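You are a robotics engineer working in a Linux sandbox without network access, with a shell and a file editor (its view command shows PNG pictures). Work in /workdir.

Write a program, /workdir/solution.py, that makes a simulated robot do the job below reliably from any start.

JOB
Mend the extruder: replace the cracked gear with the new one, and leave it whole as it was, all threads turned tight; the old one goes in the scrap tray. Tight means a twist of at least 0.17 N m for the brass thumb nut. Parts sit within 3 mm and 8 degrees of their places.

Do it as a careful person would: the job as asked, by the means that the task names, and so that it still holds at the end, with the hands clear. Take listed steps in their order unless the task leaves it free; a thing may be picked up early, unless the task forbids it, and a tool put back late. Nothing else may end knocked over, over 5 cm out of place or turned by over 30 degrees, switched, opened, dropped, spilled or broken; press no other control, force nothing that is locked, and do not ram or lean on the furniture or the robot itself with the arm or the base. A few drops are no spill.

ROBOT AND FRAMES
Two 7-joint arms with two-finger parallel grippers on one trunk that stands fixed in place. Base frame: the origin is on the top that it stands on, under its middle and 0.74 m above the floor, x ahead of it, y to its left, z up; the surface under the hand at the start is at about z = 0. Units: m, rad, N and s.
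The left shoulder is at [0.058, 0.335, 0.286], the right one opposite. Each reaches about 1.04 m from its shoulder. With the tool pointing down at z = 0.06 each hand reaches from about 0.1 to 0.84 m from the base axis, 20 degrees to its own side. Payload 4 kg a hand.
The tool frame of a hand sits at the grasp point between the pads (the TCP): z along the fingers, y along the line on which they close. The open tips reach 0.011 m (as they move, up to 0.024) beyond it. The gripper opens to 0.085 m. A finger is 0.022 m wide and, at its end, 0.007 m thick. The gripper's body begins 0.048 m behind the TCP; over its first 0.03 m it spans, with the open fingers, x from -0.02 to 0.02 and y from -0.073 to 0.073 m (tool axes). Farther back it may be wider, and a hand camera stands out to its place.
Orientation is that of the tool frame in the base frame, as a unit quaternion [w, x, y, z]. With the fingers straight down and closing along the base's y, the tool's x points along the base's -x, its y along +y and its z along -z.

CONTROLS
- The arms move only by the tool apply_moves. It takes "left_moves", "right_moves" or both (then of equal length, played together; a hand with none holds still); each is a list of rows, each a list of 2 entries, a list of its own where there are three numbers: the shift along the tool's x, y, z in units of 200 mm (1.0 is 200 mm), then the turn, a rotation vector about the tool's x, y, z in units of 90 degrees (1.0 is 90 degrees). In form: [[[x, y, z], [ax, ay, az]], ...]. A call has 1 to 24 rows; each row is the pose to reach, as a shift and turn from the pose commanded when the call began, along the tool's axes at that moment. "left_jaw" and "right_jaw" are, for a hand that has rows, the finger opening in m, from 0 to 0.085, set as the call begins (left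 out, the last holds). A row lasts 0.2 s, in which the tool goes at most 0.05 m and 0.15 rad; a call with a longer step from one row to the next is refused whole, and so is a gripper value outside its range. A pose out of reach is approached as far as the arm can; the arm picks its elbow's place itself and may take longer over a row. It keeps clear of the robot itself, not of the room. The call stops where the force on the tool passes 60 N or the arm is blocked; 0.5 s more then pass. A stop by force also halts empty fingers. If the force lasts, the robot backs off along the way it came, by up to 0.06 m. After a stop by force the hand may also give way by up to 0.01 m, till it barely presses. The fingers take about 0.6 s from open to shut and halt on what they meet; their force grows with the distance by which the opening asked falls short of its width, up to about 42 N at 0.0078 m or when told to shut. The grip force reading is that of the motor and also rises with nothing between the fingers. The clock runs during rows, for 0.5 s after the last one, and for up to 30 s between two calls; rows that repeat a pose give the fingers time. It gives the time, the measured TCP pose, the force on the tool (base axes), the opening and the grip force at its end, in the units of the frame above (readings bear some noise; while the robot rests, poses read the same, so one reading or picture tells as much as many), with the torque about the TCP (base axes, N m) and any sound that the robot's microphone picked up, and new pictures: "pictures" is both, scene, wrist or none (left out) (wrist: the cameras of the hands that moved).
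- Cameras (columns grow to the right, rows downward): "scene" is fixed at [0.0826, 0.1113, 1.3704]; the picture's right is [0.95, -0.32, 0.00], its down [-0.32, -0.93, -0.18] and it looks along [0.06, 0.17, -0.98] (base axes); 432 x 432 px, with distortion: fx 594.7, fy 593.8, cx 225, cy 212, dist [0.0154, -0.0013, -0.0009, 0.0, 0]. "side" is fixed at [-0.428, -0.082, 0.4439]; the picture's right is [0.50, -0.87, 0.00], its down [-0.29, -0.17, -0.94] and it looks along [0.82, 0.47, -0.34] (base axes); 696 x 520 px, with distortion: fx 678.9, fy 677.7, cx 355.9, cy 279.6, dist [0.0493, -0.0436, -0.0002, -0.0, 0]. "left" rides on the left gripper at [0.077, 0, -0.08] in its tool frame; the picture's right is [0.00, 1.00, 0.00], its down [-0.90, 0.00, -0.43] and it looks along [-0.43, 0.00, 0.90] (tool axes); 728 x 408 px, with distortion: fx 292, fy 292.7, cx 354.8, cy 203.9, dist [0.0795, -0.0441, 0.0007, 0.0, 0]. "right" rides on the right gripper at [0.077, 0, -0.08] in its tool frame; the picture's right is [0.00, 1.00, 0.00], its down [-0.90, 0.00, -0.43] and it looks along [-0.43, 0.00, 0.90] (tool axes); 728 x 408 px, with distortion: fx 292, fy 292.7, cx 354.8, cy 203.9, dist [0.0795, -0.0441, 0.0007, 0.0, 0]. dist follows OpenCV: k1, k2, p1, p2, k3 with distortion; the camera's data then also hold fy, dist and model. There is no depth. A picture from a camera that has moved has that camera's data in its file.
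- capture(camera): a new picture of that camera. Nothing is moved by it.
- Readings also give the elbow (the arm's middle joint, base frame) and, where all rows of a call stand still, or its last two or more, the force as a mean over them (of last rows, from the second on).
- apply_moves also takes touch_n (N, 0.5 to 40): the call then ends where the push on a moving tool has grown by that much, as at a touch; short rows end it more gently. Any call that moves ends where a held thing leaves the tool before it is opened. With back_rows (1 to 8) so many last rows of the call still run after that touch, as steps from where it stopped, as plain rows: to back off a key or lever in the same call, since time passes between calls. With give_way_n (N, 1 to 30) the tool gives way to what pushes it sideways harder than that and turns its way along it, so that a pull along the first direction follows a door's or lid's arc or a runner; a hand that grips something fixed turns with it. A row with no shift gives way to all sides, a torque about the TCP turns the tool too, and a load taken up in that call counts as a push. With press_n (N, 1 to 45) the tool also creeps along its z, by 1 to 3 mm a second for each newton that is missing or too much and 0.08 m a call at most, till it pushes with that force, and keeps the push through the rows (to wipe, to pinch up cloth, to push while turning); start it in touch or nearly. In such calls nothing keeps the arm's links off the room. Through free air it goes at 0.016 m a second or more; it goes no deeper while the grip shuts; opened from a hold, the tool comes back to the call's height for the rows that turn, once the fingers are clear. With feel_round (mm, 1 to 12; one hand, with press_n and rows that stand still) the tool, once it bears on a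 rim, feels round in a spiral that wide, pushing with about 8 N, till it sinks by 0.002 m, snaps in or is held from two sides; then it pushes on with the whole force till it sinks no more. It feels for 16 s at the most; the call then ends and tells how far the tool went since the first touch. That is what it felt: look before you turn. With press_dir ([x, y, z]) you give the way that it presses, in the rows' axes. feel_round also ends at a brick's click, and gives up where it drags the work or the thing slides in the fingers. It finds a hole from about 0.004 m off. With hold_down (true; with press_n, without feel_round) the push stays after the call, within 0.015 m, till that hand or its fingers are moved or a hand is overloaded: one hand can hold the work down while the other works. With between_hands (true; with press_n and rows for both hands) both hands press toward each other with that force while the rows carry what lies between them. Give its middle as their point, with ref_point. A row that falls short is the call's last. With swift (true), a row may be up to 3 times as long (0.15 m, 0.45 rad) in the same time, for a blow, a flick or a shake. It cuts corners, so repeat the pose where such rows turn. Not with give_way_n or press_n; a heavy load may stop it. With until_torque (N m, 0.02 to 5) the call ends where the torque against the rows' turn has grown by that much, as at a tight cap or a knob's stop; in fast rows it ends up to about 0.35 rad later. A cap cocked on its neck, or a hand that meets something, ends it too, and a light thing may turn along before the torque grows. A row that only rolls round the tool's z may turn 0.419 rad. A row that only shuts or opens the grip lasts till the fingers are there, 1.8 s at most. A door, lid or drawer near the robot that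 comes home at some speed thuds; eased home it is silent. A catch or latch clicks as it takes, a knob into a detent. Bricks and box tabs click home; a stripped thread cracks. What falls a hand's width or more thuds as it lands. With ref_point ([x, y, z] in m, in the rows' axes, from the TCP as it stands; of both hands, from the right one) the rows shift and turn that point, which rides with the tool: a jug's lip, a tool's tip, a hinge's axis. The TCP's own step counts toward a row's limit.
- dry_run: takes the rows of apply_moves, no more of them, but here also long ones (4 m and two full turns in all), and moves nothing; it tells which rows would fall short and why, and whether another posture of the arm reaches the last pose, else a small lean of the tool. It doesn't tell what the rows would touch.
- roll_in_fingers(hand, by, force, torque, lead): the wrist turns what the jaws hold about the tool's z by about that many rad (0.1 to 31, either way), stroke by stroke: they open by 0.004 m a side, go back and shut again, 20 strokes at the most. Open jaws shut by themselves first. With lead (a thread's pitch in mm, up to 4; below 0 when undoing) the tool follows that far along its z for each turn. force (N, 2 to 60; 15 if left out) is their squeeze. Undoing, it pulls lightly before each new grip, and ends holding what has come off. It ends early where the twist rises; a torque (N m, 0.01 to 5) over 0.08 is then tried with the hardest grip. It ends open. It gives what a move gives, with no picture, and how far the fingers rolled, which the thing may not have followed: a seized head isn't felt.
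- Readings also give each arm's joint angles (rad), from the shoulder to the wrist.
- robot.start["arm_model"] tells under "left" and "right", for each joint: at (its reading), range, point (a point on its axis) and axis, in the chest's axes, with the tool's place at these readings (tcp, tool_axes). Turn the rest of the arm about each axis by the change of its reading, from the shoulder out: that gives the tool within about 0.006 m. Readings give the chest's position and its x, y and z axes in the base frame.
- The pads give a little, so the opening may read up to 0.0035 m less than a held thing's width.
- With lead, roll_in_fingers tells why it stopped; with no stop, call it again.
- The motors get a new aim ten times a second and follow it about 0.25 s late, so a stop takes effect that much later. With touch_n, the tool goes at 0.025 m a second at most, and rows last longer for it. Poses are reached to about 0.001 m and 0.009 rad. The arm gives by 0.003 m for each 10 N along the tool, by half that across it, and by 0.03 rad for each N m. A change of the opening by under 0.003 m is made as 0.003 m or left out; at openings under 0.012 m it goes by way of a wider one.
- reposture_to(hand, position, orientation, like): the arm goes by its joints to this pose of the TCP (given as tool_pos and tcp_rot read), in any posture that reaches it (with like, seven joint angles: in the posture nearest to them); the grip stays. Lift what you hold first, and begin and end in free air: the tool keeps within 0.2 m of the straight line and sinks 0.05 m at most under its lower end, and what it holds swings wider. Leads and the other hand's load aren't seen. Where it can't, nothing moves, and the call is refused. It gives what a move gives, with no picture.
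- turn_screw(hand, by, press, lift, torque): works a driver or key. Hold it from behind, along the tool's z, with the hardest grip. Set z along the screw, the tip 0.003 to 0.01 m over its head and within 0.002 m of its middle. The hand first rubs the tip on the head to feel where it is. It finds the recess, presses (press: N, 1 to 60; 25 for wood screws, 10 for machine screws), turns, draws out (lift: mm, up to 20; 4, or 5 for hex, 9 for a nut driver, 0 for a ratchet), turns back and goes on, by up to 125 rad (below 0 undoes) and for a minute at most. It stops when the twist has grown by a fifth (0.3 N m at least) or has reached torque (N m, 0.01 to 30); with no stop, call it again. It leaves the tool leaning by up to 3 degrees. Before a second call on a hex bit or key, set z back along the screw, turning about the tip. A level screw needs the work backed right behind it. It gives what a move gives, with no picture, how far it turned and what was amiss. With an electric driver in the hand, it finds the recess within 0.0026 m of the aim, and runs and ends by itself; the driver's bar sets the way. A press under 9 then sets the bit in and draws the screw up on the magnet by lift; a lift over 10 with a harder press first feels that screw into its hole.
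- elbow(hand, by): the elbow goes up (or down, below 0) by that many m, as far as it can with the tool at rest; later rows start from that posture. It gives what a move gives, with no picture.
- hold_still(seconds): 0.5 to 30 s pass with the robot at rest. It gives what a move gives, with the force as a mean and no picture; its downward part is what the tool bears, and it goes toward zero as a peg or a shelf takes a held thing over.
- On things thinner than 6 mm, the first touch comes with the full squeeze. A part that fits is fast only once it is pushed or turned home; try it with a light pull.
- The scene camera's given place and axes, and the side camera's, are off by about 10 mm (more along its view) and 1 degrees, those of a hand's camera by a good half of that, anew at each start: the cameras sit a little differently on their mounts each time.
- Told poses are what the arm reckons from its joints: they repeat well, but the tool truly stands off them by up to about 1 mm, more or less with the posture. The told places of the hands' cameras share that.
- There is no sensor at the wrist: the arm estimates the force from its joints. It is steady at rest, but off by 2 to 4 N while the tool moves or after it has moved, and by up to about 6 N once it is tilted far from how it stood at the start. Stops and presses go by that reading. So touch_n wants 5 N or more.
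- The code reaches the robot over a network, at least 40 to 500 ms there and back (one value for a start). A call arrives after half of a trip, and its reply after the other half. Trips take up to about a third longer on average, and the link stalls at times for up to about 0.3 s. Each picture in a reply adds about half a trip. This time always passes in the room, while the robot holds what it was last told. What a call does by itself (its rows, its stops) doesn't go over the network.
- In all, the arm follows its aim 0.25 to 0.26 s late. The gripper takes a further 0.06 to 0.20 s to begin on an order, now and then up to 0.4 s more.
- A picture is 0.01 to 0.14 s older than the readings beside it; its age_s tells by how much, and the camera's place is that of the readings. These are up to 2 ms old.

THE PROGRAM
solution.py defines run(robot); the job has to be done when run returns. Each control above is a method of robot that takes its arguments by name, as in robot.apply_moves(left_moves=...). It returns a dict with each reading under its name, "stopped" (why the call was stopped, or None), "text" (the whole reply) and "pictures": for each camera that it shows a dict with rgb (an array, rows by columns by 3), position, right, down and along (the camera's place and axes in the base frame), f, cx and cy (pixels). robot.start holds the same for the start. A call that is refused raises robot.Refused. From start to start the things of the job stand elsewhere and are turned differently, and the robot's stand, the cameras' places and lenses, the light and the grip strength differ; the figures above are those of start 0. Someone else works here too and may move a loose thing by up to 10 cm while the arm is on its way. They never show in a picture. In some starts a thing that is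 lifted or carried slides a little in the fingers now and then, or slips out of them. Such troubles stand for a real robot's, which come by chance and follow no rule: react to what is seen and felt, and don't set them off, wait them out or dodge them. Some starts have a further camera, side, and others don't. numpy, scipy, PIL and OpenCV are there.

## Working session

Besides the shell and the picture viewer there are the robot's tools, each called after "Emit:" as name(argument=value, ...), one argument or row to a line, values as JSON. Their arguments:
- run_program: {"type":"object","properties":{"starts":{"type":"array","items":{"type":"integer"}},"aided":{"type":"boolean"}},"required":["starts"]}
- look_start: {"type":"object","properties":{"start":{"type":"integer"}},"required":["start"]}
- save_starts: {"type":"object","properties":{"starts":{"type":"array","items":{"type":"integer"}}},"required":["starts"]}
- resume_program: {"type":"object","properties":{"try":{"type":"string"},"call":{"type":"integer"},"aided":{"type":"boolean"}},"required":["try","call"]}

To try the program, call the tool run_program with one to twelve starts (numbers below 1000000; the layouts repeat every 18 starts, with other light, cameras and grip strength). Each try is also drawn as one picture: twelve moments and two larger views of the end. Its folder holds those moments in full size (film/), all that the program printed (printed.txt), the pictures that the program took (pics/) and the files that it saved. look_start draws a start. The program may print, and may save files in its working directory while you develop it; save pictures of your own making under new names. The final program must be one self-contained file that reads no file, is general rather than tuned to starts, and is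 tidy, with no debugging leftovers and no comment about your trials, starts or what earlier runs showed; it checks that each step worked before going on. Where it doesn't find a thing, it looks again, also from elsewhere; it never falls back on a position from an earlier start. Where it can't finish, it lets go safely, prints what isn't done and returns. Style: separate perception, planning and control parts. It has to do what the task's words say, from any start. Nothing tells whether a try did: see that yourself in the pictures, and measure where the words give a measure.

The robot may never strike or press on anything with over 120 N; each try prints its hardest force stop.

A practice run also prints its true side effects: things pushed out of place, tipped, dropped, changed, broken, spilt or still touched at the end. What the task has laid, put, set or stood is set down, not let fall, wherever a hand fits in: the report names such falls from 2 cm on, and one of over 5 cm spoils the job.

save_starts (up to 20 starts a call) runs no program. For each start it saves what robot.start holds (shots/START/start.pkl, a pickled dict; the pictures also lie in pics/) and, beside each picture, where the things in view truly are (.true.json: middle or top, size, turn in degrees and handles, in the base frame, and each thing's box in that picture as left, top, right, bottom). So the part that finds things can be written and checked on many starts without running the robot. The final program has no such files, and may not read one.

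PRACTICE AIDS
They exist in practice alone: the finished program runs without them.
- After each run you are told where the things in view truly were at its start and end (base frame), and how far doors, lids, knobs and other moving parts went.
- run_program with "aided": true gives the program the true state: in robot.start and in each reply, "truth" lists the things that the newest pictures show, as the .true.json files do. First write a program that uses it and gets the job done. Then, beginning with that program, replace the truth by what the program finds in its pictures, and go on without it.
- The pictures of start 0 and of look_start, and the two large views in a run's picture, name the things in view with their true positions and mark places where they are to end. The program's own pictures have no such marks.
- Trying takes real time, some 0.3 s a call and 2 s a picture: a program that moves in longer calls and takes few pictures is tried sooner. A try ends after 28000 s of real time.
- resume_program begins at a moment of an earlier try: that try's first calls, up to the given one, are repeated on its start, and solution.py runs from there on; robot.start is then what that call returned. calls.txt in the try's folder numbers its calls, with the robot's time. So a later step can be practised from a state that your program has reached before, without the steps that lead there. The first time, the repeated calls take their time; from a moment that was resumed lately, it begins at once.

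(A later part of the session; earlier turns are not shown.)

```bash
cd /workdir && cat src/p1_geometry.py src/p2_parts.py
```

```text
"""Mend the extruder: exchange its cracked gear for the new one.

The file has four parts: geometry, perception, planning and control.
Lengths are in metres, angles in radians, places in the robot's base frame.
"""
import itertools
import re
from dataclasses import dataclass, field, replace

import cv2
import numpy as np
from scipy import ndimage
from scipy.spatial.transform import Rotation


class Trouble(Exception):
    """A step did not work."""


# =============================================================================
# Geometry
# =============================================================================

UP = np.array([0.0, 0.0, 1.0])
DEGREE = np.pi / 180
FULL_TURN = 2 * np.pi


def heading(angle):
    return np.array([np.cos(angle), np.sin(angle), 0.0])


def bearing(vector):
    return float(np.arctan2(vector[1], vector[0]))


def level_distance(a, b):
    return float(np.hypot(a[0] - b[0], a[1] - b[1]))


def wrap(angle, period=FULL_TURN):
    return (angle + period / 2) % period - period / 2


def turn(vector):
    return Rotation.from_rotvec(vector).as_matrix()


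def turn_z(angle):
    return turn(angle * UP)


def turn_vector(matrix):
    return Rotation.from_matrix(matrix).as_rotvec()


def ramp(value, low, high):
    return np.clip((value - low) / (high - low), 0, 1)


@dataclass(frozen=True)
class Frame:
    """A place with three axes, the columns of `axes`."""
    origin: np.ndarray
    axes: np.ndarray

    @staticmethod
    def upright(origin, yaw=0.0):
        return Frame(np.array(origin, float), turn_z(yaw))

    @property
    def yaw(self):
        return bearing(self.axes[:, 0])

    @property
    def tilt(self):
        return float(np.arccos(np.clip(self.axes[2, 2], -1, 1)))

    def outward(self, points):
        return np.asarray(points) @ self.axes.T + self.origin

    def inward(self, points):
        return (np.asarray(points) - self.origin) @ self.axes

    def carry(self, local):
        return Frame(self.outward(local.origin), self.axes @ local.axes)

    def relate(self, other):
        return Frame(self.inward(other.origin), self.axes.T @ other.axes)

    def inverse(self):
        return Frame(-self.origin @ self.axes, self.axes.T)

    def shifted(self, shift):
        return Frame(self.origin + shift, self.axes)

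    def nudged(self, change):
        """Shifted and turned along and about its own axes."""
        return self.carry(Frame(np.asarray(change[:3]), turn(change[3:])))


# A line is a list of rows: a point on it, then its direction there.

def ring(radius, z, count, centre=(0.0, 0.0), phase=0.0):
    angle = phase + np.arange(count) * FULL_TURN / count
    cos, sin = np.cos(angle), np.sin(angle)
    return np.c_[centre[0] + radius * cos, centre[1] + radius * sin, np.full(count, z), -sin, cos, 0 * sin]


def stretch(start, end, z, count):
    start, step = np.r_[start, z], np.r_[np.subtract(end, start), 0]
    share = (np.arange(count)[:, None] + 0.5) / count
    return np.c_[start + share * step, np.tile(step / np.linalg.norm(step), (count, 1))]


def outline(half_x, half_y, z, count_x, count_y):
    return np.vstack([stretch((-half_x, y), (half_x, y), z, count_x) for y in (-half_y, half_y)]
                     + [stretch((x, -half_y), (x, half_y), z, count_y) for x in (-half_x, half_x)])


def spots(centres, radius, z):
    return np.vstack([ring(radius, z, 6, centre) for centre in centres])


def lifted(line, x, z):
    return line + [x, 0, z, 0, 0, 0]


# =============================================================================
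# The parts. Each has its origin in the middle of its underside.
# =============================================================================

@dataclass(frozen=True, eq=False)
class Part:
    name: str
    size: tuple             # length, width, height
    period: float           # the turn after which it looks the same; 0 if round
    tones: tuple            # (tone, points that have it)
    surround: np.ndarray    # points that show the table when it stands there
    rims: np.ndarray        # edges that stand out in a picture
    doubt: float = 0.45     # a search's score under which it isn't there
    width: float = 0.0      # where the fingers take it
    tip_height: float = 0.0  # of the fingertips over its underside

    @property
    def radius(self):
        length, width, _ = self.size
        return length / 2 if length == width else float(np.hypot(length, width) / 2)


PITCH = 0.0008
STUD_X = (-0.056, 0.056)
STUD_TOP = 0.082
SHAFT_X = 0.008
SHAFT_TOP = 0.071
SCREW_X = 0.0255
PLATE_TOP = 0.038
BRIDGE_TOP = 0.072
NUT_LOOSE = 0.076
GEAR_SEAT = 0.039
FLUTES = 16
FLUTE = FULL_TURN / FLUTES
TRAY_FLOOR = 0.004

NUT = Part(
    "thumb nut", (0.0238, 0.0238, 0.014), 0.0,
    tones=(("brass", np.vstack([ring(0.0055, 0.014, 8), ring(0.0095, 0.014, 12)])),
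           ("pit", spots([(0, 0)], 0.0013, 0.014))),
    surround=ring(0.021, 0.007, 16),
    rims=np.vstack([ring(0.0117, 0.014, 36), ring(0.00265, 0.014, 20)]),
    width=0.024, tip_height=0.0035)

GEAR_HOLES = ring(0.0155, 0.010, 6)[:, :2]
GEAR_WEB = np.vstack([ring(0.0155, 0.010, 6, phase=30 * DEGREE), ring(0.0215, 0.010, 18)])
GEAR = Part(
    "gear", (0.056, 0.056, 0.026), 60 * DEGREE,
    tones=(("pit", spots(GEAR_HOLES, 0.002, 0.010)), ("plain", GEAR_WEB)),
    surround=ring(0.038, 0.005, 20),
    rims=np.vstack([ring(0.0037, 0.010, 14, hole) for hole in GEAR_HOLES]
                   + [ring(0.007, 0.026, 24), ring(0.003, 0.026, 14)]),
    width=0.014, tip_height=0.0145)
NEW_GEAR = replace(GEAR, name="new gear", tones=GEAR.tones + (("grey", GEAR_WEB),))
OLD_GEAR = replace(GEAR, name="cracked gear", tones=GEAR.tones + (("tan", GEAR_WEB),))

BRIDGE_FACE = np.vstack([stretch((-0.042, y), (0.042, y), 0.034, 10) for y in (-0.014, -0.007, 0.007, 0.014)])
BRIDGE_RIMS = np.vstack([stretch((-0.042, y), (0.042, y), 0.034, 20) for y in (-0.018, 0.018)]
                        + [ring(0.0033, 0.034, 16, (SHAFT_X, 0))])
BRIDGE_ENDS = [(x, 0) for x in STUD_X]
BRIDGE = Part(
    "idler bridge", (0.126, 0.036, 0.034), FULL_TURN,
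    tones=(("orange", np.vstack([BRIDGE_FACE, spots(BRIDGE_ENDS, 0.006, 0.034)])),
           ("pit", spots(BRIDGE_ENDS, 0.0015, 0.034))),
    surround=outline(0.082, 0.037, 0.017, 8, 3),
    rims=np.vstack([BRIDGE_RIMS] + [ring(0.0029, 0.034, 20, end) for end in BRIDGE_ENDS]),
    width=0.036, tip_height=0.0195)

EXTRUDER = Part(
    "extruder", (0.17, 0.12, 0.086), FULL_TURN,
    tones=(("orange", lifted(BRIDGE_FACE, 0, PLATE_TOP)),
           ("brass", lifted(NUT.tones[0][1], STUD_X[0], BRIDGE_TOP)),
           ("brass", lifted(NUT.tones[0][1], STUD_X[1], BRIDGE_TOP)),
           ("dark", np.vstack([stretch((-0.01, y), (0.06, y), PLATE_TOP, 8) for y in (-0.035, 0.035)]))),
    surround=outline(0.11, 0.078, 0.01, 10, 6),
    rims=np.vstack([lifted(BRIDGE_RIMS, 0, PLATE_TOP)] + [lifted(NUT.rims, x, 0.071) for x in STUD_X]),
    doubt=0.15)

TRAY = Part(
    "scrap tray", (0.12, 0.11, 0.03), np.pi,
    tones=(("slate", outline(0.053, 0.048, 0.03, 8, 8)), ("slate", outline(0.041, 0.036, 0.02, 4, 4))),
    surround=outline(0.072, 0.067, 0.02, 8, 8),
    rims=outline(0.058, 0.053, 0.03, 20, 20), doubt=0.7)


def fingertip(opening):
    """How far the fingertips reach beyond the grasp point."""
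    return np.sqrt(0.057 ** 2 - (opening / 2 - 0.0053) ** 2) - 0.0322
```

```bash
cd /workdir && cat src/p3_perception.py
```

```text
# =============================================================================
# Perception
# =============================================================================

WOOD_TINT = np.array([0.09, -0.19])
"""By how much the table's top differs from grey, in log(red/green) and log(blue/green)."""


class Camera:
    """What has been learnt about one camera: how it sits on its mount and how it shows the table."""

    def __init__(self):
        self.mount = np.zeros(6)
        self.wood = None
        self.calibrated = False

    def learn_colours(self, view):
        """The table's colour is the commonest one that has a grey to go with it."""
        grid = np.stack(np.meshgrid(np.arange(-0.1, 0.6, 0.004), np.arange(-0.5, 0.6, 0.004), 0), -1)[:, :, 0]
        colours, seen = view.sample(grid)
        colours = colours[seen & (colours[..., 2] > 4.2) & (colours[..., 2] < 5.53)]
        bins = np.arange(-0.6, 0.6, 0.01)
        counts = ndimage.gaussian_filter(np.histogram2d(colours[:, 0], colours[:, 1], (bins, bins))[0], 2)
        greys = ndimage.shift(ndimage.gaussian_filter(counts, 2), WOOD_TINT / 0.01, order=1)
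        likely = np.exp(-0.5 * ((bins[:-1] - WOOD_TINT[1]) / 0.15) ** 2)
        score = counts * np.sqrt(greys + 0.002 * counts.max()) * likely
        tint = bins[list(np.unravel_index(score.argmax(), score.shape))] + 0.005
        alike = colours[np.abs(colours[:, :2] - tint).max(1) < 0.05]
        self.wood = np.median(alike, 0) if len(alike) else np.r_[WOOD_TINT, 5.0]


class View:
    """One picture. `hand` and `opening` tell where the fingers hide it, if it is a hand camera's."""

    def __init__(self, picture, camera, hand=None, opening=0.0):
        self.camera = camera
        self.hand = hand
        axes = np.array([picture["right"], picture["down"], picture["along"]], float).T
        self.told = Frame(np.array(picture["position"], float), Rotation.from_matrix(axes).as_matrix())
        self.focus = np.array([picture["f"], picture.get("fy", picture["f"])])
        self.middle = np.array([picture["cx"], picture["cy"]])
        self.distortion = np.array(picture.get("dist", np.zeros(5)), float)
        self.rgb = cv2.GaussianBlur(np.asarray(picture["rgb"], np.float32), (0, 0), 0.6)
        light = np.log(self.rgb + 8)
        self.colours = np.dstack([light[..., 0] - light[..., 1], light[..., 2] - light[..., 1], light[..., 1]])
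        self.clear = np.ones(self.rgb.shape[:2], np.uint8)
        if hand is not None:
            self.hide_fingers(opening)

    @property
    def eye(self):
        return self.told.nudged(self.camera.mount)

    def hide_fingers(self, opening):
        tip = fingertip(opening)
        inner, outer = opening / 2 - 0.0015, opening / 2 + 0.009
        sections = [(tip + 0.001, 0.012, inner, outer), (tip - 0.04, 0.012, inner, outer + 0.006),
                    (tip - 0.045, 0.015, inner, outer + 0.02), (-0.055, 0.02, inner, 0.075)]
        for side, k in itertools.product((-1, 1), range(len(sections) - 1)):
            corners = [(x, side * y, z) for z, half, near, far in sections[k:k + 2]
                       for x in (-half, half) for y in (near, far)]
            self.paint(self.clear, self.hand.outward(corners), 0)

    def paint(self, mask, corners, value):
        if (self.eye.inward(corners)[:, 2] > 0.01).all():
            pixels = np.clip(self.project(corners), -3000, 3000)
            cv2.fillConvexPoly(mask, cv2.convexHull(np.round(pixels).astype(np.int32)), value)

    def project(self, points, eye=None):
        local = (eye or self.eye).inward(points)
        flat = local[..., :2] / np.maximum(local[..., 2:], 1e-4)
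        x, y = flat[..., 0], flat[..., 1]
        k1, k2, p1, p2, k3 = self.distortion
        square = np.minimum(x * x + y * y, 2.0)
        gain = 1 + square * (k1 + square * (k2 + square * k3))
        bent = np.stack([x * gain + 2 * p1 * x * y + p2 * (square + 2 * x * x),
                         y * gain + p1 * (square + 2 * y * y) + 2 * p2 * x * y], -1)
        return np.clip(bent * self.focus + self.middle, -1e4, 1e4)

    def pixel_size(self, point):
        return max(self.eye.inward(point)[2], 0.05) / self.focus[0]

    @staticmethod
    def read(image, pixels, mode=cv2.INTER_LINEAR):
        return cv2.remap(image, pixels.astype(np.float32), None, mode)

    def sample(self, grid):
        """The colours at a grid of points, and which of the points are in sight."""
        pixels = self.project(grid)
        return self.read(self.colours, pixels), self.read(self.clear, pixels, cv2.INTER_NEAREST) > 0

    def tone(self, name, colours, cell=None):
        """How well colours fit a named tone, from 0 to 1."""
        red, blue, light = np.moveaxis(colours - self.camera.wood.astype(np.float32), -1, 0)
        warmth = 1 + 2.04 * red - 4.3 * blue
        hue = 0.9 * red + 0.43 * blue
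        redness = hue + 0.025 * (warmth - 1)
        glare = min(0.24, 5.56 - float(self.camera.wood[2]))
        if name in ("pit", "plain"):
            span = 2 * int(0.0055 / cell) + 1
            hollow = cv2.morphologyEx(light, cv2.MORPH_BLACKHAT, cv2.getStructuringElement(cv2.MORPH_ELLIPSE, (span, span)))
            pit = ramp(hollow, 0.08, 0.45)
            return pit if name == "pit" else 1 - pit
        return {
            "wood": lambda: (ramp(warmth, 0.3, 0.55) * ramp(warmth, 3.0, 2.2) * ramp(np.abs(hue), 0.11, 0.07)
                             * ramp(light, -1.4, -1.0)),
            "orange": lambda: ramp(redness, 0.04, 0.11) * ramp(warmth, 0.7, 1.3),
            "brass": lambda: np.maximum(ramp(redness, -0.01, -0.07) * ramp(warmth, 0.7, 1.3),
                                        0.8 * ramp(light, glare - 0.08, glare)),
            "grey": lambda: ramp(warmth, 0.8, 0.45) * ramp(light, -1.0, -0.6),
            "tan": lambda: ramp(warmth, 0.5, 0.9) * ramp(hue, 0.2, 0.1),
            "slate": lambda: ramp(warmth, 0.6, 0.25) * ramp(light, 0.35, 0.1) * ramp(light, -2.0, -1.6),
            "dark": lambda: ramp(light, -0.15, -0.45),
        }[name]()


UNSEEN = 0.35
"""How well a point that is out of sight counts as fitting any tone."""


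@dataclass
class Sighting:
    frame: Frame
    score: float


def best_of(sightings):
    return max(sightings, key=lambda sighting: sighting.score)


def search(view, part, centre, reach, on_table=True, avoid=()):
    """The upright pose within `reach` of `centre`, at its height, at which the part's tones fit best.

    `avoid` lists (place, radius) where it is not to be looked for."""
    cell = max(0.7 * view.pixel_size(centre), part.radius / 50, reach / 400)
    tones = part.tones + ((("wood", part.surround),) if on_table else ())
    margin = int(max(np.hypot(points[:, 0], points[:, 1]).max() for _, points in tones) / cell) + 2
    half = int(reach / cell) + 1 + margin
    steps = np.arange(-half, half + 1) * cell
    grid = np.stack(np.meshgrid(steps, steps, 0, indexing="ij"), -1)[:, :, 0] + centre
    span = min(part.period, np.pi)
    yaws = np.arange(0, span, min(1.5 * cell / part.radius, 5 * DEGREE)) if span else np.zeros(1)

    promise = (np.linalg.norm(grid - centre, axis=-1) <= reach).astype(np.float32)
    for place, radius in avoid:
        promise *= np.linalg.norm((grid - place)[..., :2], axis=-1) > radius
    samples = {z: view.sample(grid + z * UP) for z in {points[0, 2] for _, points in tones}}
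    layers = []
    for name, points in tones:
        colours, seen = samples[points[0, 2]]
        layer = np.where(seen, view.tone(name, colours, cell), UNSEEN).astype(np.float32)
        cells = np.round([points[:, :3] @ turn_z(yaw).T / cell for yaw in yaws]).astype(int)
        kernel = np.zeros((2 * margin + 1,) * 2, np.float32)
        np.add.at(kernel, (cells[..., 0] + margin, cells[..., 1] + margin), 1 / cells[..., 0].size)
        promise *= cv2.filter2D(layer * seen, -1, kernel) + 0.01
        layers.append((layer.ravel(), cells[..., 0] * len(steps) + cells[..., 1]))

    count = min(2500, int((promise > 0).sum()))
    if not count:
        return Sighting(Frame.upright(centre), 0.0)
    places = np.argpartition(-promise.ravel(), count)[:count]
    scores = np.prod([[layer[places[:, None] + offsets].mean(1) for offsets in by_yaw] for layer, by_yaw in layers], 0)
    best_yaw, best_place = np.unravel_index(scores.argmax(), scores.shape)
    points = grid.reshape(-1, 3)[places]
    peak = ((scores[best_yaw] >= 0.95 * scores.max())
            & (np.linalg.norm(points - points[best_place], axis=1) < part.radius / 3))
    return Sighting(Frame.upright(points[peak].mean(0), yaws[best_yaw]), float(scores.max()))


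def face_bridge(view, frame, top):
    """Of the bridge's two ways round, the one with the shaft's hole and the screw where they are seen."""
    marks = spots([(SHAFT_X, 0), (SCREW_X, 0)], 0.0015, top)[:, :3]
    ways = [frame, frame.nudged([0, 0, 0, 0, 0, np.pi])]
    return min(ways, key=lambda way: view.tone("orange", view.sample(way.outward(marks)[None])[0]).sum())


def find_edges(view, rims, frame, eye, span):
    """For each point of the rims the strongest edge within `span` pixels across it."""
    points = frame.outward(rims[:, :3])
    pixels = view.project(points, eye)
    along = view.project(points + 1e-4 * rims[:, 3:] @ frame.axes.T, eye) - pixels
    across = np.c_[along[:, 1], -along[:, 0]] / (np.linalg.norm(along, axis=1, keepdims=True) + 1e-12)
    offsets = np.arange(-span - 1, span + 1.01, 0.5)
    track = pixels[:, None] + offsets[None, :, None] * across[:, None]
    profile = view.read(view.rgb, track)
    clear = view.read(view.clear, track, cv2.INTER_NEAREST)
    slope = np.linalg.norm(profile[:, 2:] - profile[:, :-2], axis=2) * clear[:, 2:] * clear[:, :-2]
    offsets = offsets[1:-1]
    peak = np.argmax((slope * np.exp(-0.5 * (offsets / span) ** 2))[:, 1:-1], 1) + 1
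    before, top, after = (slope[np.arange(len(peak)), peak + k] for k in (-1, 0, 1))
    offset = offsets[peak] + 0.25 * (before - after) / np.minimum(before - 2 * top + after, -1e-6)
    seen = clear[:, clear.shape[1] // 2 - 2:clear.shape[1] // 2 + 3].all(1)
    found = seen & (top >= before) & (top >= after) & (top > 6)
    return pixels + offset[:, None] * across, across, found, seen


# How far a thing may be expected to shift along and turn about its own axes.
ON_A_LEVEL = np.array([0.01, 0.01, 0, 0, 0, 0.2])
IN_THE_AIR = np.array([0.01, 0.01, 0.01, 0.03, 0.03, 0.2])
IN_THE_FINGERS = np.array([0.003, 0.0005, 0.001, 0, 0.03, 0.01])
MOUNT_PLAY = np.array([0.005, 0.005, 0.007, 0.01, 0.01, 0.01])


def settle(misses, values, scatter, outlier):
    """Robust least squares on pixel misses, with a unit prior on each value."""
    for _ in range(5):
        miss = misses(values)
        slopes = np.array([(misses(values + step) - miss) / 1e-4 for step in 1e-4 * np.eye(len(values))])
        weighted = slopes / (1 + (miss / outlier) ** 2) / scatter ** 2
        values = values - np.linalg.solve(weighted @ slopes.T + np.eye(len(values)), weighted @ miss + values)
    return values


def edge_misses(view, part, frame, eye, edges):
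    pixels, across, found, _ = edges
    return ((view.project(frame.outward(part.rims[:, :3]), eye) - pixels) * across).sum(1)[found]


def share_on_edges(view, part, frame, edges, within):
    """The share of the rims in sight that lies within so many pixels of an edge."""
    close = np.abs(edge_misses(view, part, frame, view.eye, edges)) < within
    return close.sum() / max(edges[3].sum(), 0.4 * len(part.rims))


def fit(view, part, frame, play=ON_A_LEVEL, spans=(3, 2, 2), pivot=None):
    """Refines a part's pose so that its rims lie on edges; `play` is along the axes of `pivot`."""
    free, eye, pivot = np.flatnonzero(play), view.eye, pivot or frame
    local = pivot.relate(frame)

    def pose(values):
        return pivot.nudged(np.bincount(free, values, 6) * play).carry(local)

    values = np.zeros(len(free))
    for span in spans:
        edges = find_edges(view, part.rims, pose(values), eye, span)
        values = settle(lambda v: edge_misses(view, part, pose(v), eye, edges), values, 1.5, span / 4)
    return Sighting(pose(values), share_on_edges(view, part, pose(values), edges, 0.8))


def locate(view, part, centre, reach, on_table=True, avoid=()):
    """A part's pose from a hand camera's picture, or None."""
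    rough = search(view, part, centre, reach, on_table, avoid)
    if rough.score < part.doubt:
        return None
    frame = rough.frame
    if part.period == FULL_TURN:
        frame = face_bridge(view, frame, BRIDGE_TOP if part is EXTRUDER else part.size[2])
    if view.camera.calibrated:
        fine = fit(view, part, frame, spans=(4, 3, 2, 2))
    else:
        fine = fit(view, part, frame, IN_THE_AIR, (10, 6, 3, 2) if part.radius > 0.05 else (4, 3, 2, 2))
    return fine if fine.score > 0.4 else None


def locate_in_hand(view, part, in_hand):
    """How a held part lies in the hand now, given how it lay: it may have slid along and turned between the pads."""
    pads = view.hand.nudged([0, 0, fingertip(part.width) - 0.005, 0, 0, 0])
    local = pads.relate(view.hand.carry(in_hand))

    def attempt(along, down, tilt):
        start = pads.nudged([along, 0, down, 0, tilt, 0]).carry(local)
        return fit(view, part, start, IN_THE_FINGERS, (3, 2, 2), pads)

    best = attempt(0, 0, 0)
    if best.score < 0.5:
        tries = itertools.product(np.arange(-3, 4) * 0.002, (0, 0.003), np.arange(-2, 3) * 7 * DEGREE)
        best = best_of([best] + [attempt(*start) for start in tries])
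    return Sighting(view.hand.relate(best.frame), best.score)


class Calibration:
    """Finds how a hand's camera sits on its mount from views of one part that stands on the table."""

    def __init__(self, camera, part):
        self.camera, self.part = camera, part
        self.views, self.edges = [], {}
        self.frame = None

    def add(self, view, sighting):
        """Takes in a view, with the part's pose as it alone shows it, if it does."""
        self.views.append(view)
        if sighting:
            frame = sighting.frame
            self.frame = self.frame or Frame.upright(frame.origin * [1, 1, 0], frame.yaw)
            surplus = frame.yaw - self.frame.yaw - wrap(frame.yaw - self.frame.yaw, self.part.period or 1e-9)
            self.edges[view] = find_edges(view, self.part.rims, frame.nudged([0, 0, 0, 0, 0, -surplus]), view.eye, 2)
            self.adjust((30, 3, 1))

    def adjust(self, outliers):
        start = self.frame

        def unpack(values):
            return start.nudged(np.bincount([0, 1, 5], values[:3], 6) * 2 * ON_A_LEVEL), values[3:] * MOUNT_PLAY

        def misses(values):
            frame, mount = unpack(values)
            return np.concatenate([edge_misses(view, self.part, frame, view.told.nudged(mount), edges)
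                                   for view, edges in self.edges.items()])

        values = np.r_[0, 0, 0, self.camera.mount / MOUNT_PLAY]
        for outlier in outliers:
            values = settle(misses, values, 2.5, outlier)
        self.frame, self.camera.mount = unpack(values)

    def finish(self):
        """Fits all views together, and returns whether they agree; if not, what was learnt is dropped."""
        if self.frame is not None:
            for span in (4, 3, 2, 2):
                self.edges = {view: find_edges(view, self.part.rims, self.frame, view.eye, span) for view in self.views}
                self.adjust([span / 3])
        agreeing = [share_on_edges(view, self.part, self.frame, edges, 1.2) > 0.4 for view, edges in self.edges.items()]
        self.camera.calibrated = sum(agreeing) >= max(3, len(self.views) - 2)
        if not self.camera.calibrated:
            self.camera.mount = np.zeros(6)
        return self.camera.calibrated


def flute_angle(view, frame):
    """The bearing of one of a nut's flutes, and how plainly they show, from 0 to 1."""
    top = NUT.size[2]
    face, _ = view.sample(frame.outward(ring(0.007, top, 36)[:, :3])[None])
    rim = ring(0.0113, top, 10 * FLUTES)[:, :3]
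    colours, seen = view.sample(frame.outward(rim)[None])
    unlike = np.minimum(np.linalg.norm((colours[0] - np.median(face[0], 0)) * [1, 1, 0.5], axis=1), 0.5)
    ripple = (ndimage.uniform_filter1d(unlike, 10, mode="wrap") - unlike) * ndimage.minimum_filter1d(seen[0], 10, mode="wrap")
    wave = ripple @ np.exp(1j * FLUTES * np.arctan2(rim[:, 1], rim[:, 0]))
    return frame.yaw + np.angle(wave) / FLUTES, abs(wave) / (np.abs(ripple).sum() + 1e-9)


def stood_still(before, after, base):
    """Whether a gripped nut whose underside is at `base` has kept its bearing while the hand turned."""
    in_hand = before.hand.relate(fit(before, NUT, Frame.upright(base), spans=(5, 3, 2, 2)).frame)
    angles, plainness = zip(*[flute_angle(view, view.hand.carry(in_hand)) for view in (before, after)])
    return min(plainness) > 0.25 and abs(wrap(angles[1] - angles[0], FLUTE)) < FLUTE / 5
```

```bash
cd /workdir && cat src/p4_planning.py src/p5_arm.py
```

```text
# =============================================================================
# Planning
#
# A stance is a hand's pose as five numbers: the grasp point's x, y and z, the
# bearing at which the hand's camera stands (yaw), and the lean about the line
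# on which the fingers close, positive with the wrist toward the camera.
# =============================================================================

FINGERS_DOWN = np.diag([1.0, -1.0, -1.0])
HAND_LENGTH = 0.3095
LEANS = np.array([0, 10, -10, 20, -20, 30, -30]) * DEGREE
HOVER = 0.07
ABOVE_ALL = 0.34
FINGER_ROOM = 0.011
POST = (((0, 0, 0), (0, 0, 0.04), 0.052), ((0.035, 0, 0.095), (-0.07, 0, 0.095), 0.036),
        ((0, 0, 0.1), (-0.165, 0, 0.7), 0.026))


def tool_axes(stances):
    return Rotation.from_euler("ZY", np.reshape(stances, (-1, 5))[:, 3:]).as_matrix() @ FINGERS_DOWN


def tool_frame(stance):
    return Frame(np.array(stance[:3]), tool_axes(stance)[0])


def stance_of(frame, near_yaw):
    yaw = bearing(frame.axes[:, 1]) + np.pi / 2
    return np.r_[frame.origin, near_yaw + wrap(yaw - near_yaw), np.arcsin(-frame.axes[2, 0])]


def raised(stance, by):
    return stance + [0, 0, by, 0, 0]


def grip_stance(part, base, yaw, lean):
    """The stance that holds an upright part whose underside's middle is at `base`; all may be arrays."""
    base, yaw = np.asarray(base), np.asarray(yaw)
    behind = fingertip(part.width) - 0.005
    height = part.tip_height + 0.005 * np.cos(lean) + 0.011 * abs(np.sin(lean)) + behind * np.cos(lean)
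    aside = behind * np.sin(lean)
    return np.stack(np.broadcast_arrays(base[..., 0] + aside * np.cos(yaw), base[..., 1] + aside * np.sin(yaw),
                                        base[..., 2] + height, yaw, lean), -1)


def placing_stance(in_hand, base, yaw):
    """The stance that holds a part upright at `base`, given how it lies in the hand."""
    up = in_hand.axes[:, 2]
    stance = np.array([0, 0, 0, yaw, np.arctan2(-up[0], -up[2])])
    stance[:3] = base - tool_axes(stance)[0] @ in_hand.origin
    return stance


def yaw_lead(in_hand):
    """The hand's yaw less that of the part that it holds."""
    return -tool_frame(placing_stance(in_hand, np.zeros(3), 0.0)).carry(in_hand).yaw


def between(start, end, step, turn_step):
    """Stances from after `start` up to `end`, no farther apart than the steps."""
    change = np.asarray(end) - start
    count = int(np.ceil(max(np.linalg.norm(change[:3]) / step, np.linalg.norm(change[3:]) / turn_step, 1e-9)))
    return start + np.arange(1, count + 1)[:, None] / count * change


def passes(track, stance):
    miss = track - stance
    return bool(((np.linalg.norm(miss[:, :3], axis=1) < 0.02) & (np.linalg.norm(miss[:, 3:], axis=1) < 0.2)).any())


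def hand_balls(opening):
    """The hand as balls in its own frame: x, y, z, radius."""
    balls = [(0, 0, z, 0.044) for z in np.arange(-0.11, -0.32, -0.04)] + [(0.064, 0, -0.095, 0.024), (0.04, 0, -0.12, 0.026)]
    for side in (-1, 1):
        balls += [(0, side * (opening / 2 + 0.002), fingertip(opening) - 0.01, 0.01),
                  (0, side * (opening / 2 + 0.008), -0.012, 0.014),
                  (0, side * (opening / 2 + 0.016), -0.038, 0.017), (0, side * (0.035 + 0.11 * opening), -0.065, 0.018)]
    return np.array(balls)


def part_balls(part, in_hand):
    """A held part as balls in the hand's frame."""
    length, width, height = part.size
    radius = height / 2
    centres = outline(length / 2 - radius, width / 2 - radius, radius, 4 if length > width else 2, 1)[:, :3]
    return np.c_[in_hand.outward(centres), np.full(len(centres), radius)]


def segment_distance(points, start, end):
    start, along = np.asarray(start, float), np.subtract(end, start)
    share = np.clip((points - start) @ along / (along @ along), 0, 1)
    return np.linalg.norm(points - start - share[..., None] * along, axis=-1)


@dataclass(eq=False)
class Thing:
    """A part and where it is believed to be; `in_the_way` while it stands on the table by itself."""
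    part: Part
    frame: Frame
    in_the_way: bool = True

    def distance(self, points):
        length, width, height = self.part.size
        local = self.frame.inward(points)
        if length == width:
            level = np.maximum(np.hypot(local[..., 0], local[..., 1]) - length / 2, 0)
        else:
            level = np.linalg.norm(np.maximum(np.abs(local[..., :2]) - [length / 2, width / 2], 0), axis=-1)
        return np.hypot(level, np.maximum(local[..., 2] - height, 0))

    def corners(self, margin=0.0):
        length, width, height = self.part.size
        return self.frame.outward(list(itertools.product((-length / 2 - margin, length / 2 + margin),
                                                         (-width / 2 - margin, width / 2 + margin), (0, height))))


class Space:
    """Where there is room: air through which a camera has seen the table, and bare places on the table."""
    LOW = np.array([-0.3, -0.6, 0.005])
    SHAPE = (110, 145, 30)
    CELL = 0.01

    def __init__(self):
        self.cells = self.LOW + self.CELL * np.moveaxis(np.indices(self.SHAPE), 0, -1)
        self.air = np.zeros(self.SHAPE, bool)
        self.bare = np.zeros(self.SHAPE[:2], bool)
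        self.depth = self.elbow_room = None

    def absorb(self, view, things):
        wood = (view.tone("wood", view.colours) > 0.5).astype(np.uint8) * view.clear
        wood = cv2.morphologyEx(wood, cv2.MORPH_OPEN, np.ones((5, 5), np.uint8))
        self.bare |= view.read(wood, view.project(self.cells[:, :, 0] * [1, 1, 0]), cv2.INTER_NEAREST) > 0
        for thing in things:
            view.paint(wood, thing.corners(0.008), 1)
        pixels = view.project(self.cells.reshape(-1, self.SHAPE[2], 3))
        self.air |= view.read(wood * view.clear, pixels, cv2.INTER_NEAREST).reshape(self.SHAPE) > 0
        self.depth = None

    def refresh(self, body):
        """Measures the room at each cell. What is unseen counts as an obstacle if it is of some size and stands."""
        if self.depth is None:
            air = self.air.copy()
            for start, end, radius in body:
                air |= segment_distance(self.cells, start, end) < radius + 0.03
            blobs, _ = ndimage.label(ndimage.binary_opening(~air, np.ones((3, 3, 3))))
            air = ~np.isin(blobs, np.setdiff1d(blobs[:, :, 0], 0))
            air = np.pad(air, ((0, 0), (0, 0), (0, 8)), constant_values=True)
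            self.depth = self.CELL * (ndimage.distance_transform_edt(air) - ndimage.distance_transform_edt(~air))
            self.elbow_room = self.CELL * (ndimage.distance_transform_edt(self.bare) - 0.5)

    def lookup(self, table, points):
        index = np.moveaxis((points - self.LOW) / self.CELL, -1, 0)
        return ndimage.map_coordinates(table, index[:table.ndim], order=1, mode="nearest")


@dataclass
class Grip:
    """How a hand is to hold a part: one lean, and a yaw at each place where it has to be."""
    side: str
    lean: float
    yaws: list
    cost: float


@dataclass
class Stroke:
    """The yaws between which a hand can turn a nut."""
    lean: float
    low: float
    high: float
    pace: float


BARRED = 50.0


class Planner:
    def __init__(self, shoulders):
        self.shoulders = shoulders
        self.space = Space()
        self.things = []
        self.limbs = {side: [] for side in shoulders}
        self.body = list(POST) + [(shoulder * [1, 1, 0], shoulder + 0.02 * UP, 0.047) for shoulder in shoulders.values()]

    def facing(self, side, point):
        return bearing(np.asarray(point)[:3] - self.shoulders[side])

    def yaws(self, side, point, step=15 * DEGREE):
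        return self.facing(side, point) + np.arange(-np.pi, np.pi + 1e-6, step)

    def strain(self, side, stances, balls, ignore=()):
        """For each stance how near it is to each limit: 0 with room to spare, 1 at the limit.

        The limits are the robot's own body, reach, the wrist's twist, known things and unseen space."""
        self.space.refresh(self.body)
        shape, stances = np.shape(stances)[:-1], np.reshape(stances, (-1, 5))
        axes = tool_axes(stances)
        points = stances[:, None, :3] + np.einsum("mij,nj->mni", axes, balls[:, :3])

        def gap(distances):
            return (np.min(distances, 0) - balls[:, 3]).min(1) if len(distances) else np.ones(len(stances))

        others = [limb for other, limbs in self.limbs.items() if other != side for limb in limbs]
        body = gap([segment_distance(points, start, end) - radius for start, end, radius in self.body + others])
        things = gap([thing.distance(points) for thing in self.things if thing.in_the_way and thing not in ignore])
        unseen = gap([self.space.lookup(self.space.depth, points)])
        wrist = stances[:, :3] - HAND_LENGTH * axes[:, :, 2] - self.shoulders[side]
        reach = np.linalg.norm(wrist, axis=1)
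        twist = np.abs(stances[:, 3] - np.arctan2(wrist[:, 1], wrist[:, 0]))
        terms = [(0.045 - body) / 0.024, np.maximum(reach - 0.66, 0.32 - reach) / 0.055, (twist / DEGREE - 140) / 40,
                 (0.02 - things) / 0.018, (0.04 - unseen) / 0.03]
        return np.maximum(np.stack(terms, -1), 0).reshape(*shape, -1)

    def cost(self, side, stances, balls, ignore=()):
        strain = self.strain(side, stances, balls, ignore)
        return (np.minimum(strain, 1) ** 2 + 2 * np.clip(strain - 1, 0, 4)).sum(-1) + BARRED * (strain[..., :3] > 1).any(-1)

    def visit_cost(self, side, part, base, yaws, lean, ignore):
        """What it costs to come down on a part from above."""
        stances = grip_stance(part, base, yaws, lean)
        balls = hand_balls(part.width + FINGER_ROOM)
        return np.maximum(self.cost(side, stances, balls, ignore), self.cost(side, raised(stances, HOVER), balls, ignore))

    def grip_yaws(self, side, part, frame, flip):
        yaws = self.yaws(side, frame.origin)
        if part.period < FULL_TURN:
            return yaws
        middle = self.facing(side, frame.origin)
        return np.array([middle + wrap(frame.yaw + flip - middle)])

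    def grips(self, part, places, sides=("left", "right"), leans=LEANS):
        """The grips that serve at all places, best first. A place is a frame and the things to ignore there."""
        grips = []
        for side, lean, flip in itertools.product(sides, leans, (0, np.pi) if part.period == FULL_TURN else (0,)):
            yaws, total = [], 2.5 * abs(lean) + 4 * lean ** 2
            for frame, ignore in places:
                options = self.grip_yaws(side, part, frame, flip)
                costs = self.visit_cost(side, part, frame.origin, options, lean, ignore)
                costs = costs + 0.03 * np.abs(options - (yaws[-1] if yaws else self.facing(side, frame.origin)))
                yaws.append(options[costs.argmin()])
                total += costs.min()
            if total < BARRED:
                grips.append(Grip(side, lean, yaws, total))
        return sorted(grips, key=lambda grip: grip.cost)

    def strokes(self, side, base, ignore):
        """The ways to turn a nut whose underside is at `base`, fastest first."""
        balls, strokes = hand_balls(NUT.width + FINGER_ROOM), []
        for lean in np.arange(-30, 31, 5) * DEGREE:
            yaws = self.yaws(side, base, 4 * DEGREE)
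            stances = grip_stance(NUT, base, yaws, lean)
            strain = np.maximum(self.strain(side, stances, balls, ignore), self.strain(side, raised(stances, 0.03), balls, ignore))
            for limits, doubt in ((5, 1), (3, 10)):
                runs, count = ndimage.label((strain[:, :limits] <= 1).all(1))
                for run in range(1, count + 1):
                    inside = np.flatnonzero(runs == run)
                    while len(inside) > (36 if abs(lean) > DEGREE else 50):
                        inside = inside[1:] if strain[inside[0]].sum() > strain[inside[-1]].sum() else inside[:-1]
                    width = yaws[inside[-1]] - yaws[inside[0]]
                    if width > 35 * DEGREE:
                        pace = (2.5 / width + (2.9 if abs(lean) > DEGREE else 1.0)) * (1 + abs(lean)) * doubt
                        strokes.append(Stroke(lean, yaws[inside[0]], yaws[inside[-1]], pace))
        return sorted(strokes, key=lambda stroke: stroke.pace)

    def parking(self, thing, holds, near, shun=()):
        """Places on the table for a thing, best first, each as a frame and the first hold's yaw there.

        A hold is a side, a lean and, for a long part, the hand's yaw less the part's."""
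        self.space.refresh(self.body)
        part = thing.part
        length, width, _ = part.size
        steps = np.arange(-0.44, 0.45, 0.02)
        bases = np.array([(near[0] + x, near[1] + y, 0) for x in steps for y in steps])
        for place in shun:
            bases = bases[np.linalg.norm(bases - place * [1, 1, 0], axis=1) > 0.05]
        side, _, offset = holds[0]
        turns = np.arange(0, FULL_TURN, 15 * DEGREE) if length > width else [0.0]
        found = []
        for yaw in turns:
            cores = bases[:, None] + np.linspace(-1, 1, 3)[:, None] * (length - width) / 2 * heading(yaw)
            room = self.space.lookup(self.space.elbow_room, cores)
            for other in self.things:
                if other.in_the_way and other is not thing:
                    room = np.minimum(room, other.distance(cores) - 0.008)
            room = room.min(1) - width / 2
            costs = 4 * np.linalg.norm(bases - near * [1, 1, 0], axis=1) + 2 * ramp(room, 0.04, 0.012) ** 2
            chosen = np.flatnonzero(room > 0.012)
            chosen = chosen[np.argsort(costs[chosen])[:500 // len(turns) + 40]]
            if not len(chosen):
                continue
            places, costs, first = bases[chosen], costs[chosen], None
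            for side, lean, offset in holds:
                middle = np.array([[self.facing(side, place)] for place in places])
                yaws = middle + (wrap(yaw + offset - middle) if length > width else np.arange(-165, 166, 30) * DEGREE)
                visits = self.visit_cost(side, part, places[:, None], yaws, lean, [thing])
                costs = costs + visits.min(1)
                first = yaws[np.arange(len(yaws)), visits.argmin(1)] if first is None else first
            found += [(cost, Frame.upright(place, yaw), hand) for cost, place, hand in zip(costs, places, first)]
        return [(frame, hand) for cost, frame, hand in sorted(found, key=lambda entry: entry[0]) if cost < BARRED]

    def vantages(self, side, target, height, balls, ahead=0.015, leans=(0.0,)):
        """Stances `height` over a target that lies about `ahead` on the camera's side, with their costs, best first."""
        stances, extra = [], []
        for lean, more, aside, yaw in itertools.product(leans, (-0.02, 0, 0.04), (-0.05, 0, 0.05), self.yaws(side, target)):
            point = target + height * UP - (ahead + more - height * np.tan(lean)) * heading(yaw)
            stances.append([*(point + aside * heading(yaw + np.pi / 2)), yaw, lean])
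            extra.append(6 * abs(more) + 6 * abs(aside) + 2 * abs(lean))
        stances = np.array(stances)
        costs = self.cost(side, stances, balls) + extra
        order = [k for k in np.argsort(costs) if costs[k] < BARRED]
        return stances[order], costs[order]

    def routes(self, side, start, end, balls):
        """Ways from one stance to another, best first, each as its corners and as a track of stances."""
        line = (end - start)[:3] * [1, 1, 0]
        along = heading(bearing(line))
        across = np.cross(UP, along)
        lowest = min(start[2], end[2])
        routes = [[end]]
        for height in {start[2], end[2], max(start[2], end[2]) + 0.03, *np.maximum(lowest, (0.18, 0.26, ABOVE_ALL))}:
            first, last = raised(start, height - start[2]), raised(end, height - end[2])
            routes += [[first, last, end], [first, end], [last, end]]
            for aside, ahead, share in itertools.product((-0.16, -0.08, -0.03, 0, 0.03, 0.08, 0.16), (-0.08, 0, 0.08), (0, 0.5, 1)):
                via = (first + last) / 2 + np.r_[aside * across + ahead * along, 0, 0]
                corners = [np.r_[via[:3], first[3:]], np.r_[via[:3], last[3:]]] if share == 0.5 else \
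                    [np.r_[via[:3], first[3:] + share * (last - first)[3:]]]
                routes.append([first, *corners, last, end])
                if share and abs(start[2] - end[2]) > 0.1:
                    routes += [[first, *corners, end], [*corners, last, end]]
        tracks = [np.vstack([between(a, b, 0.025, 0.25) for a, b in zip([start] + route, route)]) for route in routes]
        strain = self.strain(side, np.vstack(tracks + [start, end]), balls)
        excess = np.maximum(strain[:-2] - np.maximum(strain[-2:].max(0) + 0.02, 0.4), 0).sum(1)
        costs = [0.02 * len(track) + 0.01 * len(route) + 6 * part.max() + 0.3 * part.sum()
                 for route, track, part in zip(routes, tracks, np.split(excess, np.cumsum([len(t) for t in tracks])))]
        return [(routes[k], tracks[k]) for k in np.argsort(costs) if costs[k] < min(costs) + 6]

# =============================================================================
# Control: one arm
# =============================================================================

class Blocked(Trouble):
    """A hand did not get where it was sent."""


class Dropped(Trouble):
    """A part has left the fingers."""


ROWS_PER_CALL = 22
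SHUT = 0.0
WIDE_OPEN = 0.085


class Link:
    """The robot, with its newest readings."""

    def __init__(self, robot):
        self.robot = robot
        self.readings = robot.start

    def act(self, control, **arguments):
        try:
            self.readings = getattr(self.robot, control)(**arguments)
        except self.robot.Refused as refusal:
            raise Blocked(f"{control} was refused: {refusal}") from refusal
        return self.readings["stopped"]

    def picture(self, camera):
        return self.robot.capture(camera=camera)["pictures"][camera]

    def first_shortfall(self, side, rows):
        """The index of the first row that the arm could not reach, or None."""
        try:
            text = self.robot.dry_run(**{f"{side}_moves": rows})["text"]
        except self.robot.Refused:
            return 0
        found = re.search(r"fall short: rows? (\d+)", text)
        return int(found.group(1)) - 1 if found else None


def rows_from(frame, stances):
    """Stances as the rows of a call that begins at `frame`."""
    rows, before = [], np.zeros(3)
    for stance in stances:
        local = frame.relate(tool_frame(stance))
        vector = turn_vector(local.axes)
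        other_way = vector * (1 - FULL_TURN / max(np.linalg.norm(vector), 1e-9))
        before = min((vector, other_way), key=lambda option: np.linalg.norm(option - before))
        rows.append([(local.origin / 0.2).tolist(), (before / (np.pi / 2)).tolist()])
    return rows


class Arm:
    def __init__(self, link, side):
        self.link, self.side = link, side
        self.camera = Camera()
        self.load = None
        self.in_hand = None
        foot = link.robot.start["arm_model"][side]["point"][0]
        self.shoulder = np.array(link.readings["chest position"]) + [foot[0], foot[1], 0]
        twist = self.read("joint angles")[6] * (1 if side == "right" else -1)
        self.aim = stance_of(self.frame, bearing(self.frame.origin - self.shoulder) + twist)
        self.rest = raised(self.aim, max(ABOVE_ALL - self.aim[2], 0))

    def read(self, name):
        return np.array(self.link.readings[f"{self.side}_{name}"])

    @property
    def frame(self):
        return Frame(self.read("tool_pos"), Rotation.from_quat(np.roll(self.read("tcp_rot"), -1)).as_matrix())

    @property
    def stance(self):
        return stance_of(self.frame, self.aim[3])

    @property
    def opening(self):
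        return float(self.read("opening"))

    def balls(self, opening=None):
        balls = hand_balls(opening or self.opening)
        return np.vstack([balls, part_balls(self.load.part, self.in_hand)]) if self.load else balls

    def limbs(self):
        hand, elbow = self.frame, self.read("elbow")
        outward = heading(bearing(hand.origin - self.shoulder) + np.sign(self.shoulder[1]) * np.pi / 2)
        wrist = hand.outward([0, 0, -HAND_LENGTH])
        return [(self.shoulder + 0.03 * outward, elbow, 0.045), (elbow, wrist, 0.05), (wrist, hand.origin, 0.08)]

    def holds(self, part):
        return abs(self.opening - part.width) < 0.0045

    def look(self):
        view = View(self.link.picture(self.side), self.camera, self.frame, self.opening)
        if self.camera.wood is None:
            self.camera.learn_colours(view)
        return view

    def move(self, stances, jaw=None, strained=False, **options):
        """Plays stances as one call and returns why it was stopped, if it was.

        `strained` says that a force holds the hand off the pose that it was last sent to."""
        start = self.stance
        options[f"{self.side}_moves"] = rows_from(tool_frame(self.aim) if strained else self.frame, stances)
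        if jaw is not None:
            options[f"{self.side}_jaw"] = float(jaw)
        stopped = self.link.act("apply_moves", **options)
        self.aim = np.array(stances[-1])
        reached = stance_of(self.frame, (start[3] + self.aim[3]) / 2)
        if stopped or not self.is_at(self.aim, 0.008):
            self.aim = reached
        if self.load and not self.holds(self.load.part):
            self.load.frame, name = self.frame.carry(self.in_hand), self.load.part.name
            self.load = None
            raise Dropped(f"the {name} slipped out of the fingers")
        return stopped

    def is_at(self, stance, within=0.003):
        miss = self.stance - stance
        return np.linalg.norm(miss[:3]) < within and np.linalg.norm(miss[3:]) < 3 * DEGREE

    def go(self, corners, jaw=None):
        """Moves through free air."""
        stances, here = [], self.stance
        for corner in corners:
            if np.abs(corner - here).max() > 1e-4:
                stances += [*between(here, corner, 0.04, 0.14), corner]
            here = corner
        stances = stances[:-1] or [corners[-1]]
        for part in np.array_split(stances, -(-len(stances) // ROWS_PER_CALL)):
            stopped = self.move(part, jaw)
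            if stopped or not self.is_at(part[-1], 0.005):
                raise Blocked(f"the {self.side} hand was held up ({stopped or 'out of reach'})")

    def first_miss(self, corners):
        """The first stance on a way that the arm could not reach, or None."""
        for step in 0.04 * 1.3 ** np.arange(12):
            stances = np.vstack([between(a, b, step, 6 * step) for a, b in zip([self.stance, *corners], corners)])
            if len(stances) <= 24:
                break
        short = self.link.first_shortfall(self.side, rows_from(self.frame, stances))
        return None if short is None else stances[short]

    def set_jaw(self, jaw, strained=False):
        self.move([self.aim if strained else self.stance], jaw, strained)

    def descend(self, end):
        """Lowers the hand until it touches, and returns how far over `end` it is then."""
        for _ in range(3):
            height = self.stance[2]
            stopped = self.move(between(self.stance, end, 0.005, 0.1)[:24], touch_n=6)
            if not stopped or height - self.stance[2] < 0.002 or self.stance[2] - end[2] < 0.008:
                break
        return self.stance[2] - end[2]

    def press(self, stances, force, **options):
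        """Plays stances while the hand pushes straight down."""
        self.move(stances, press_n=force, press_dir=(self.frame.axes.T @ -UP).tolist(), **options)
        self.aim = self.stance
```

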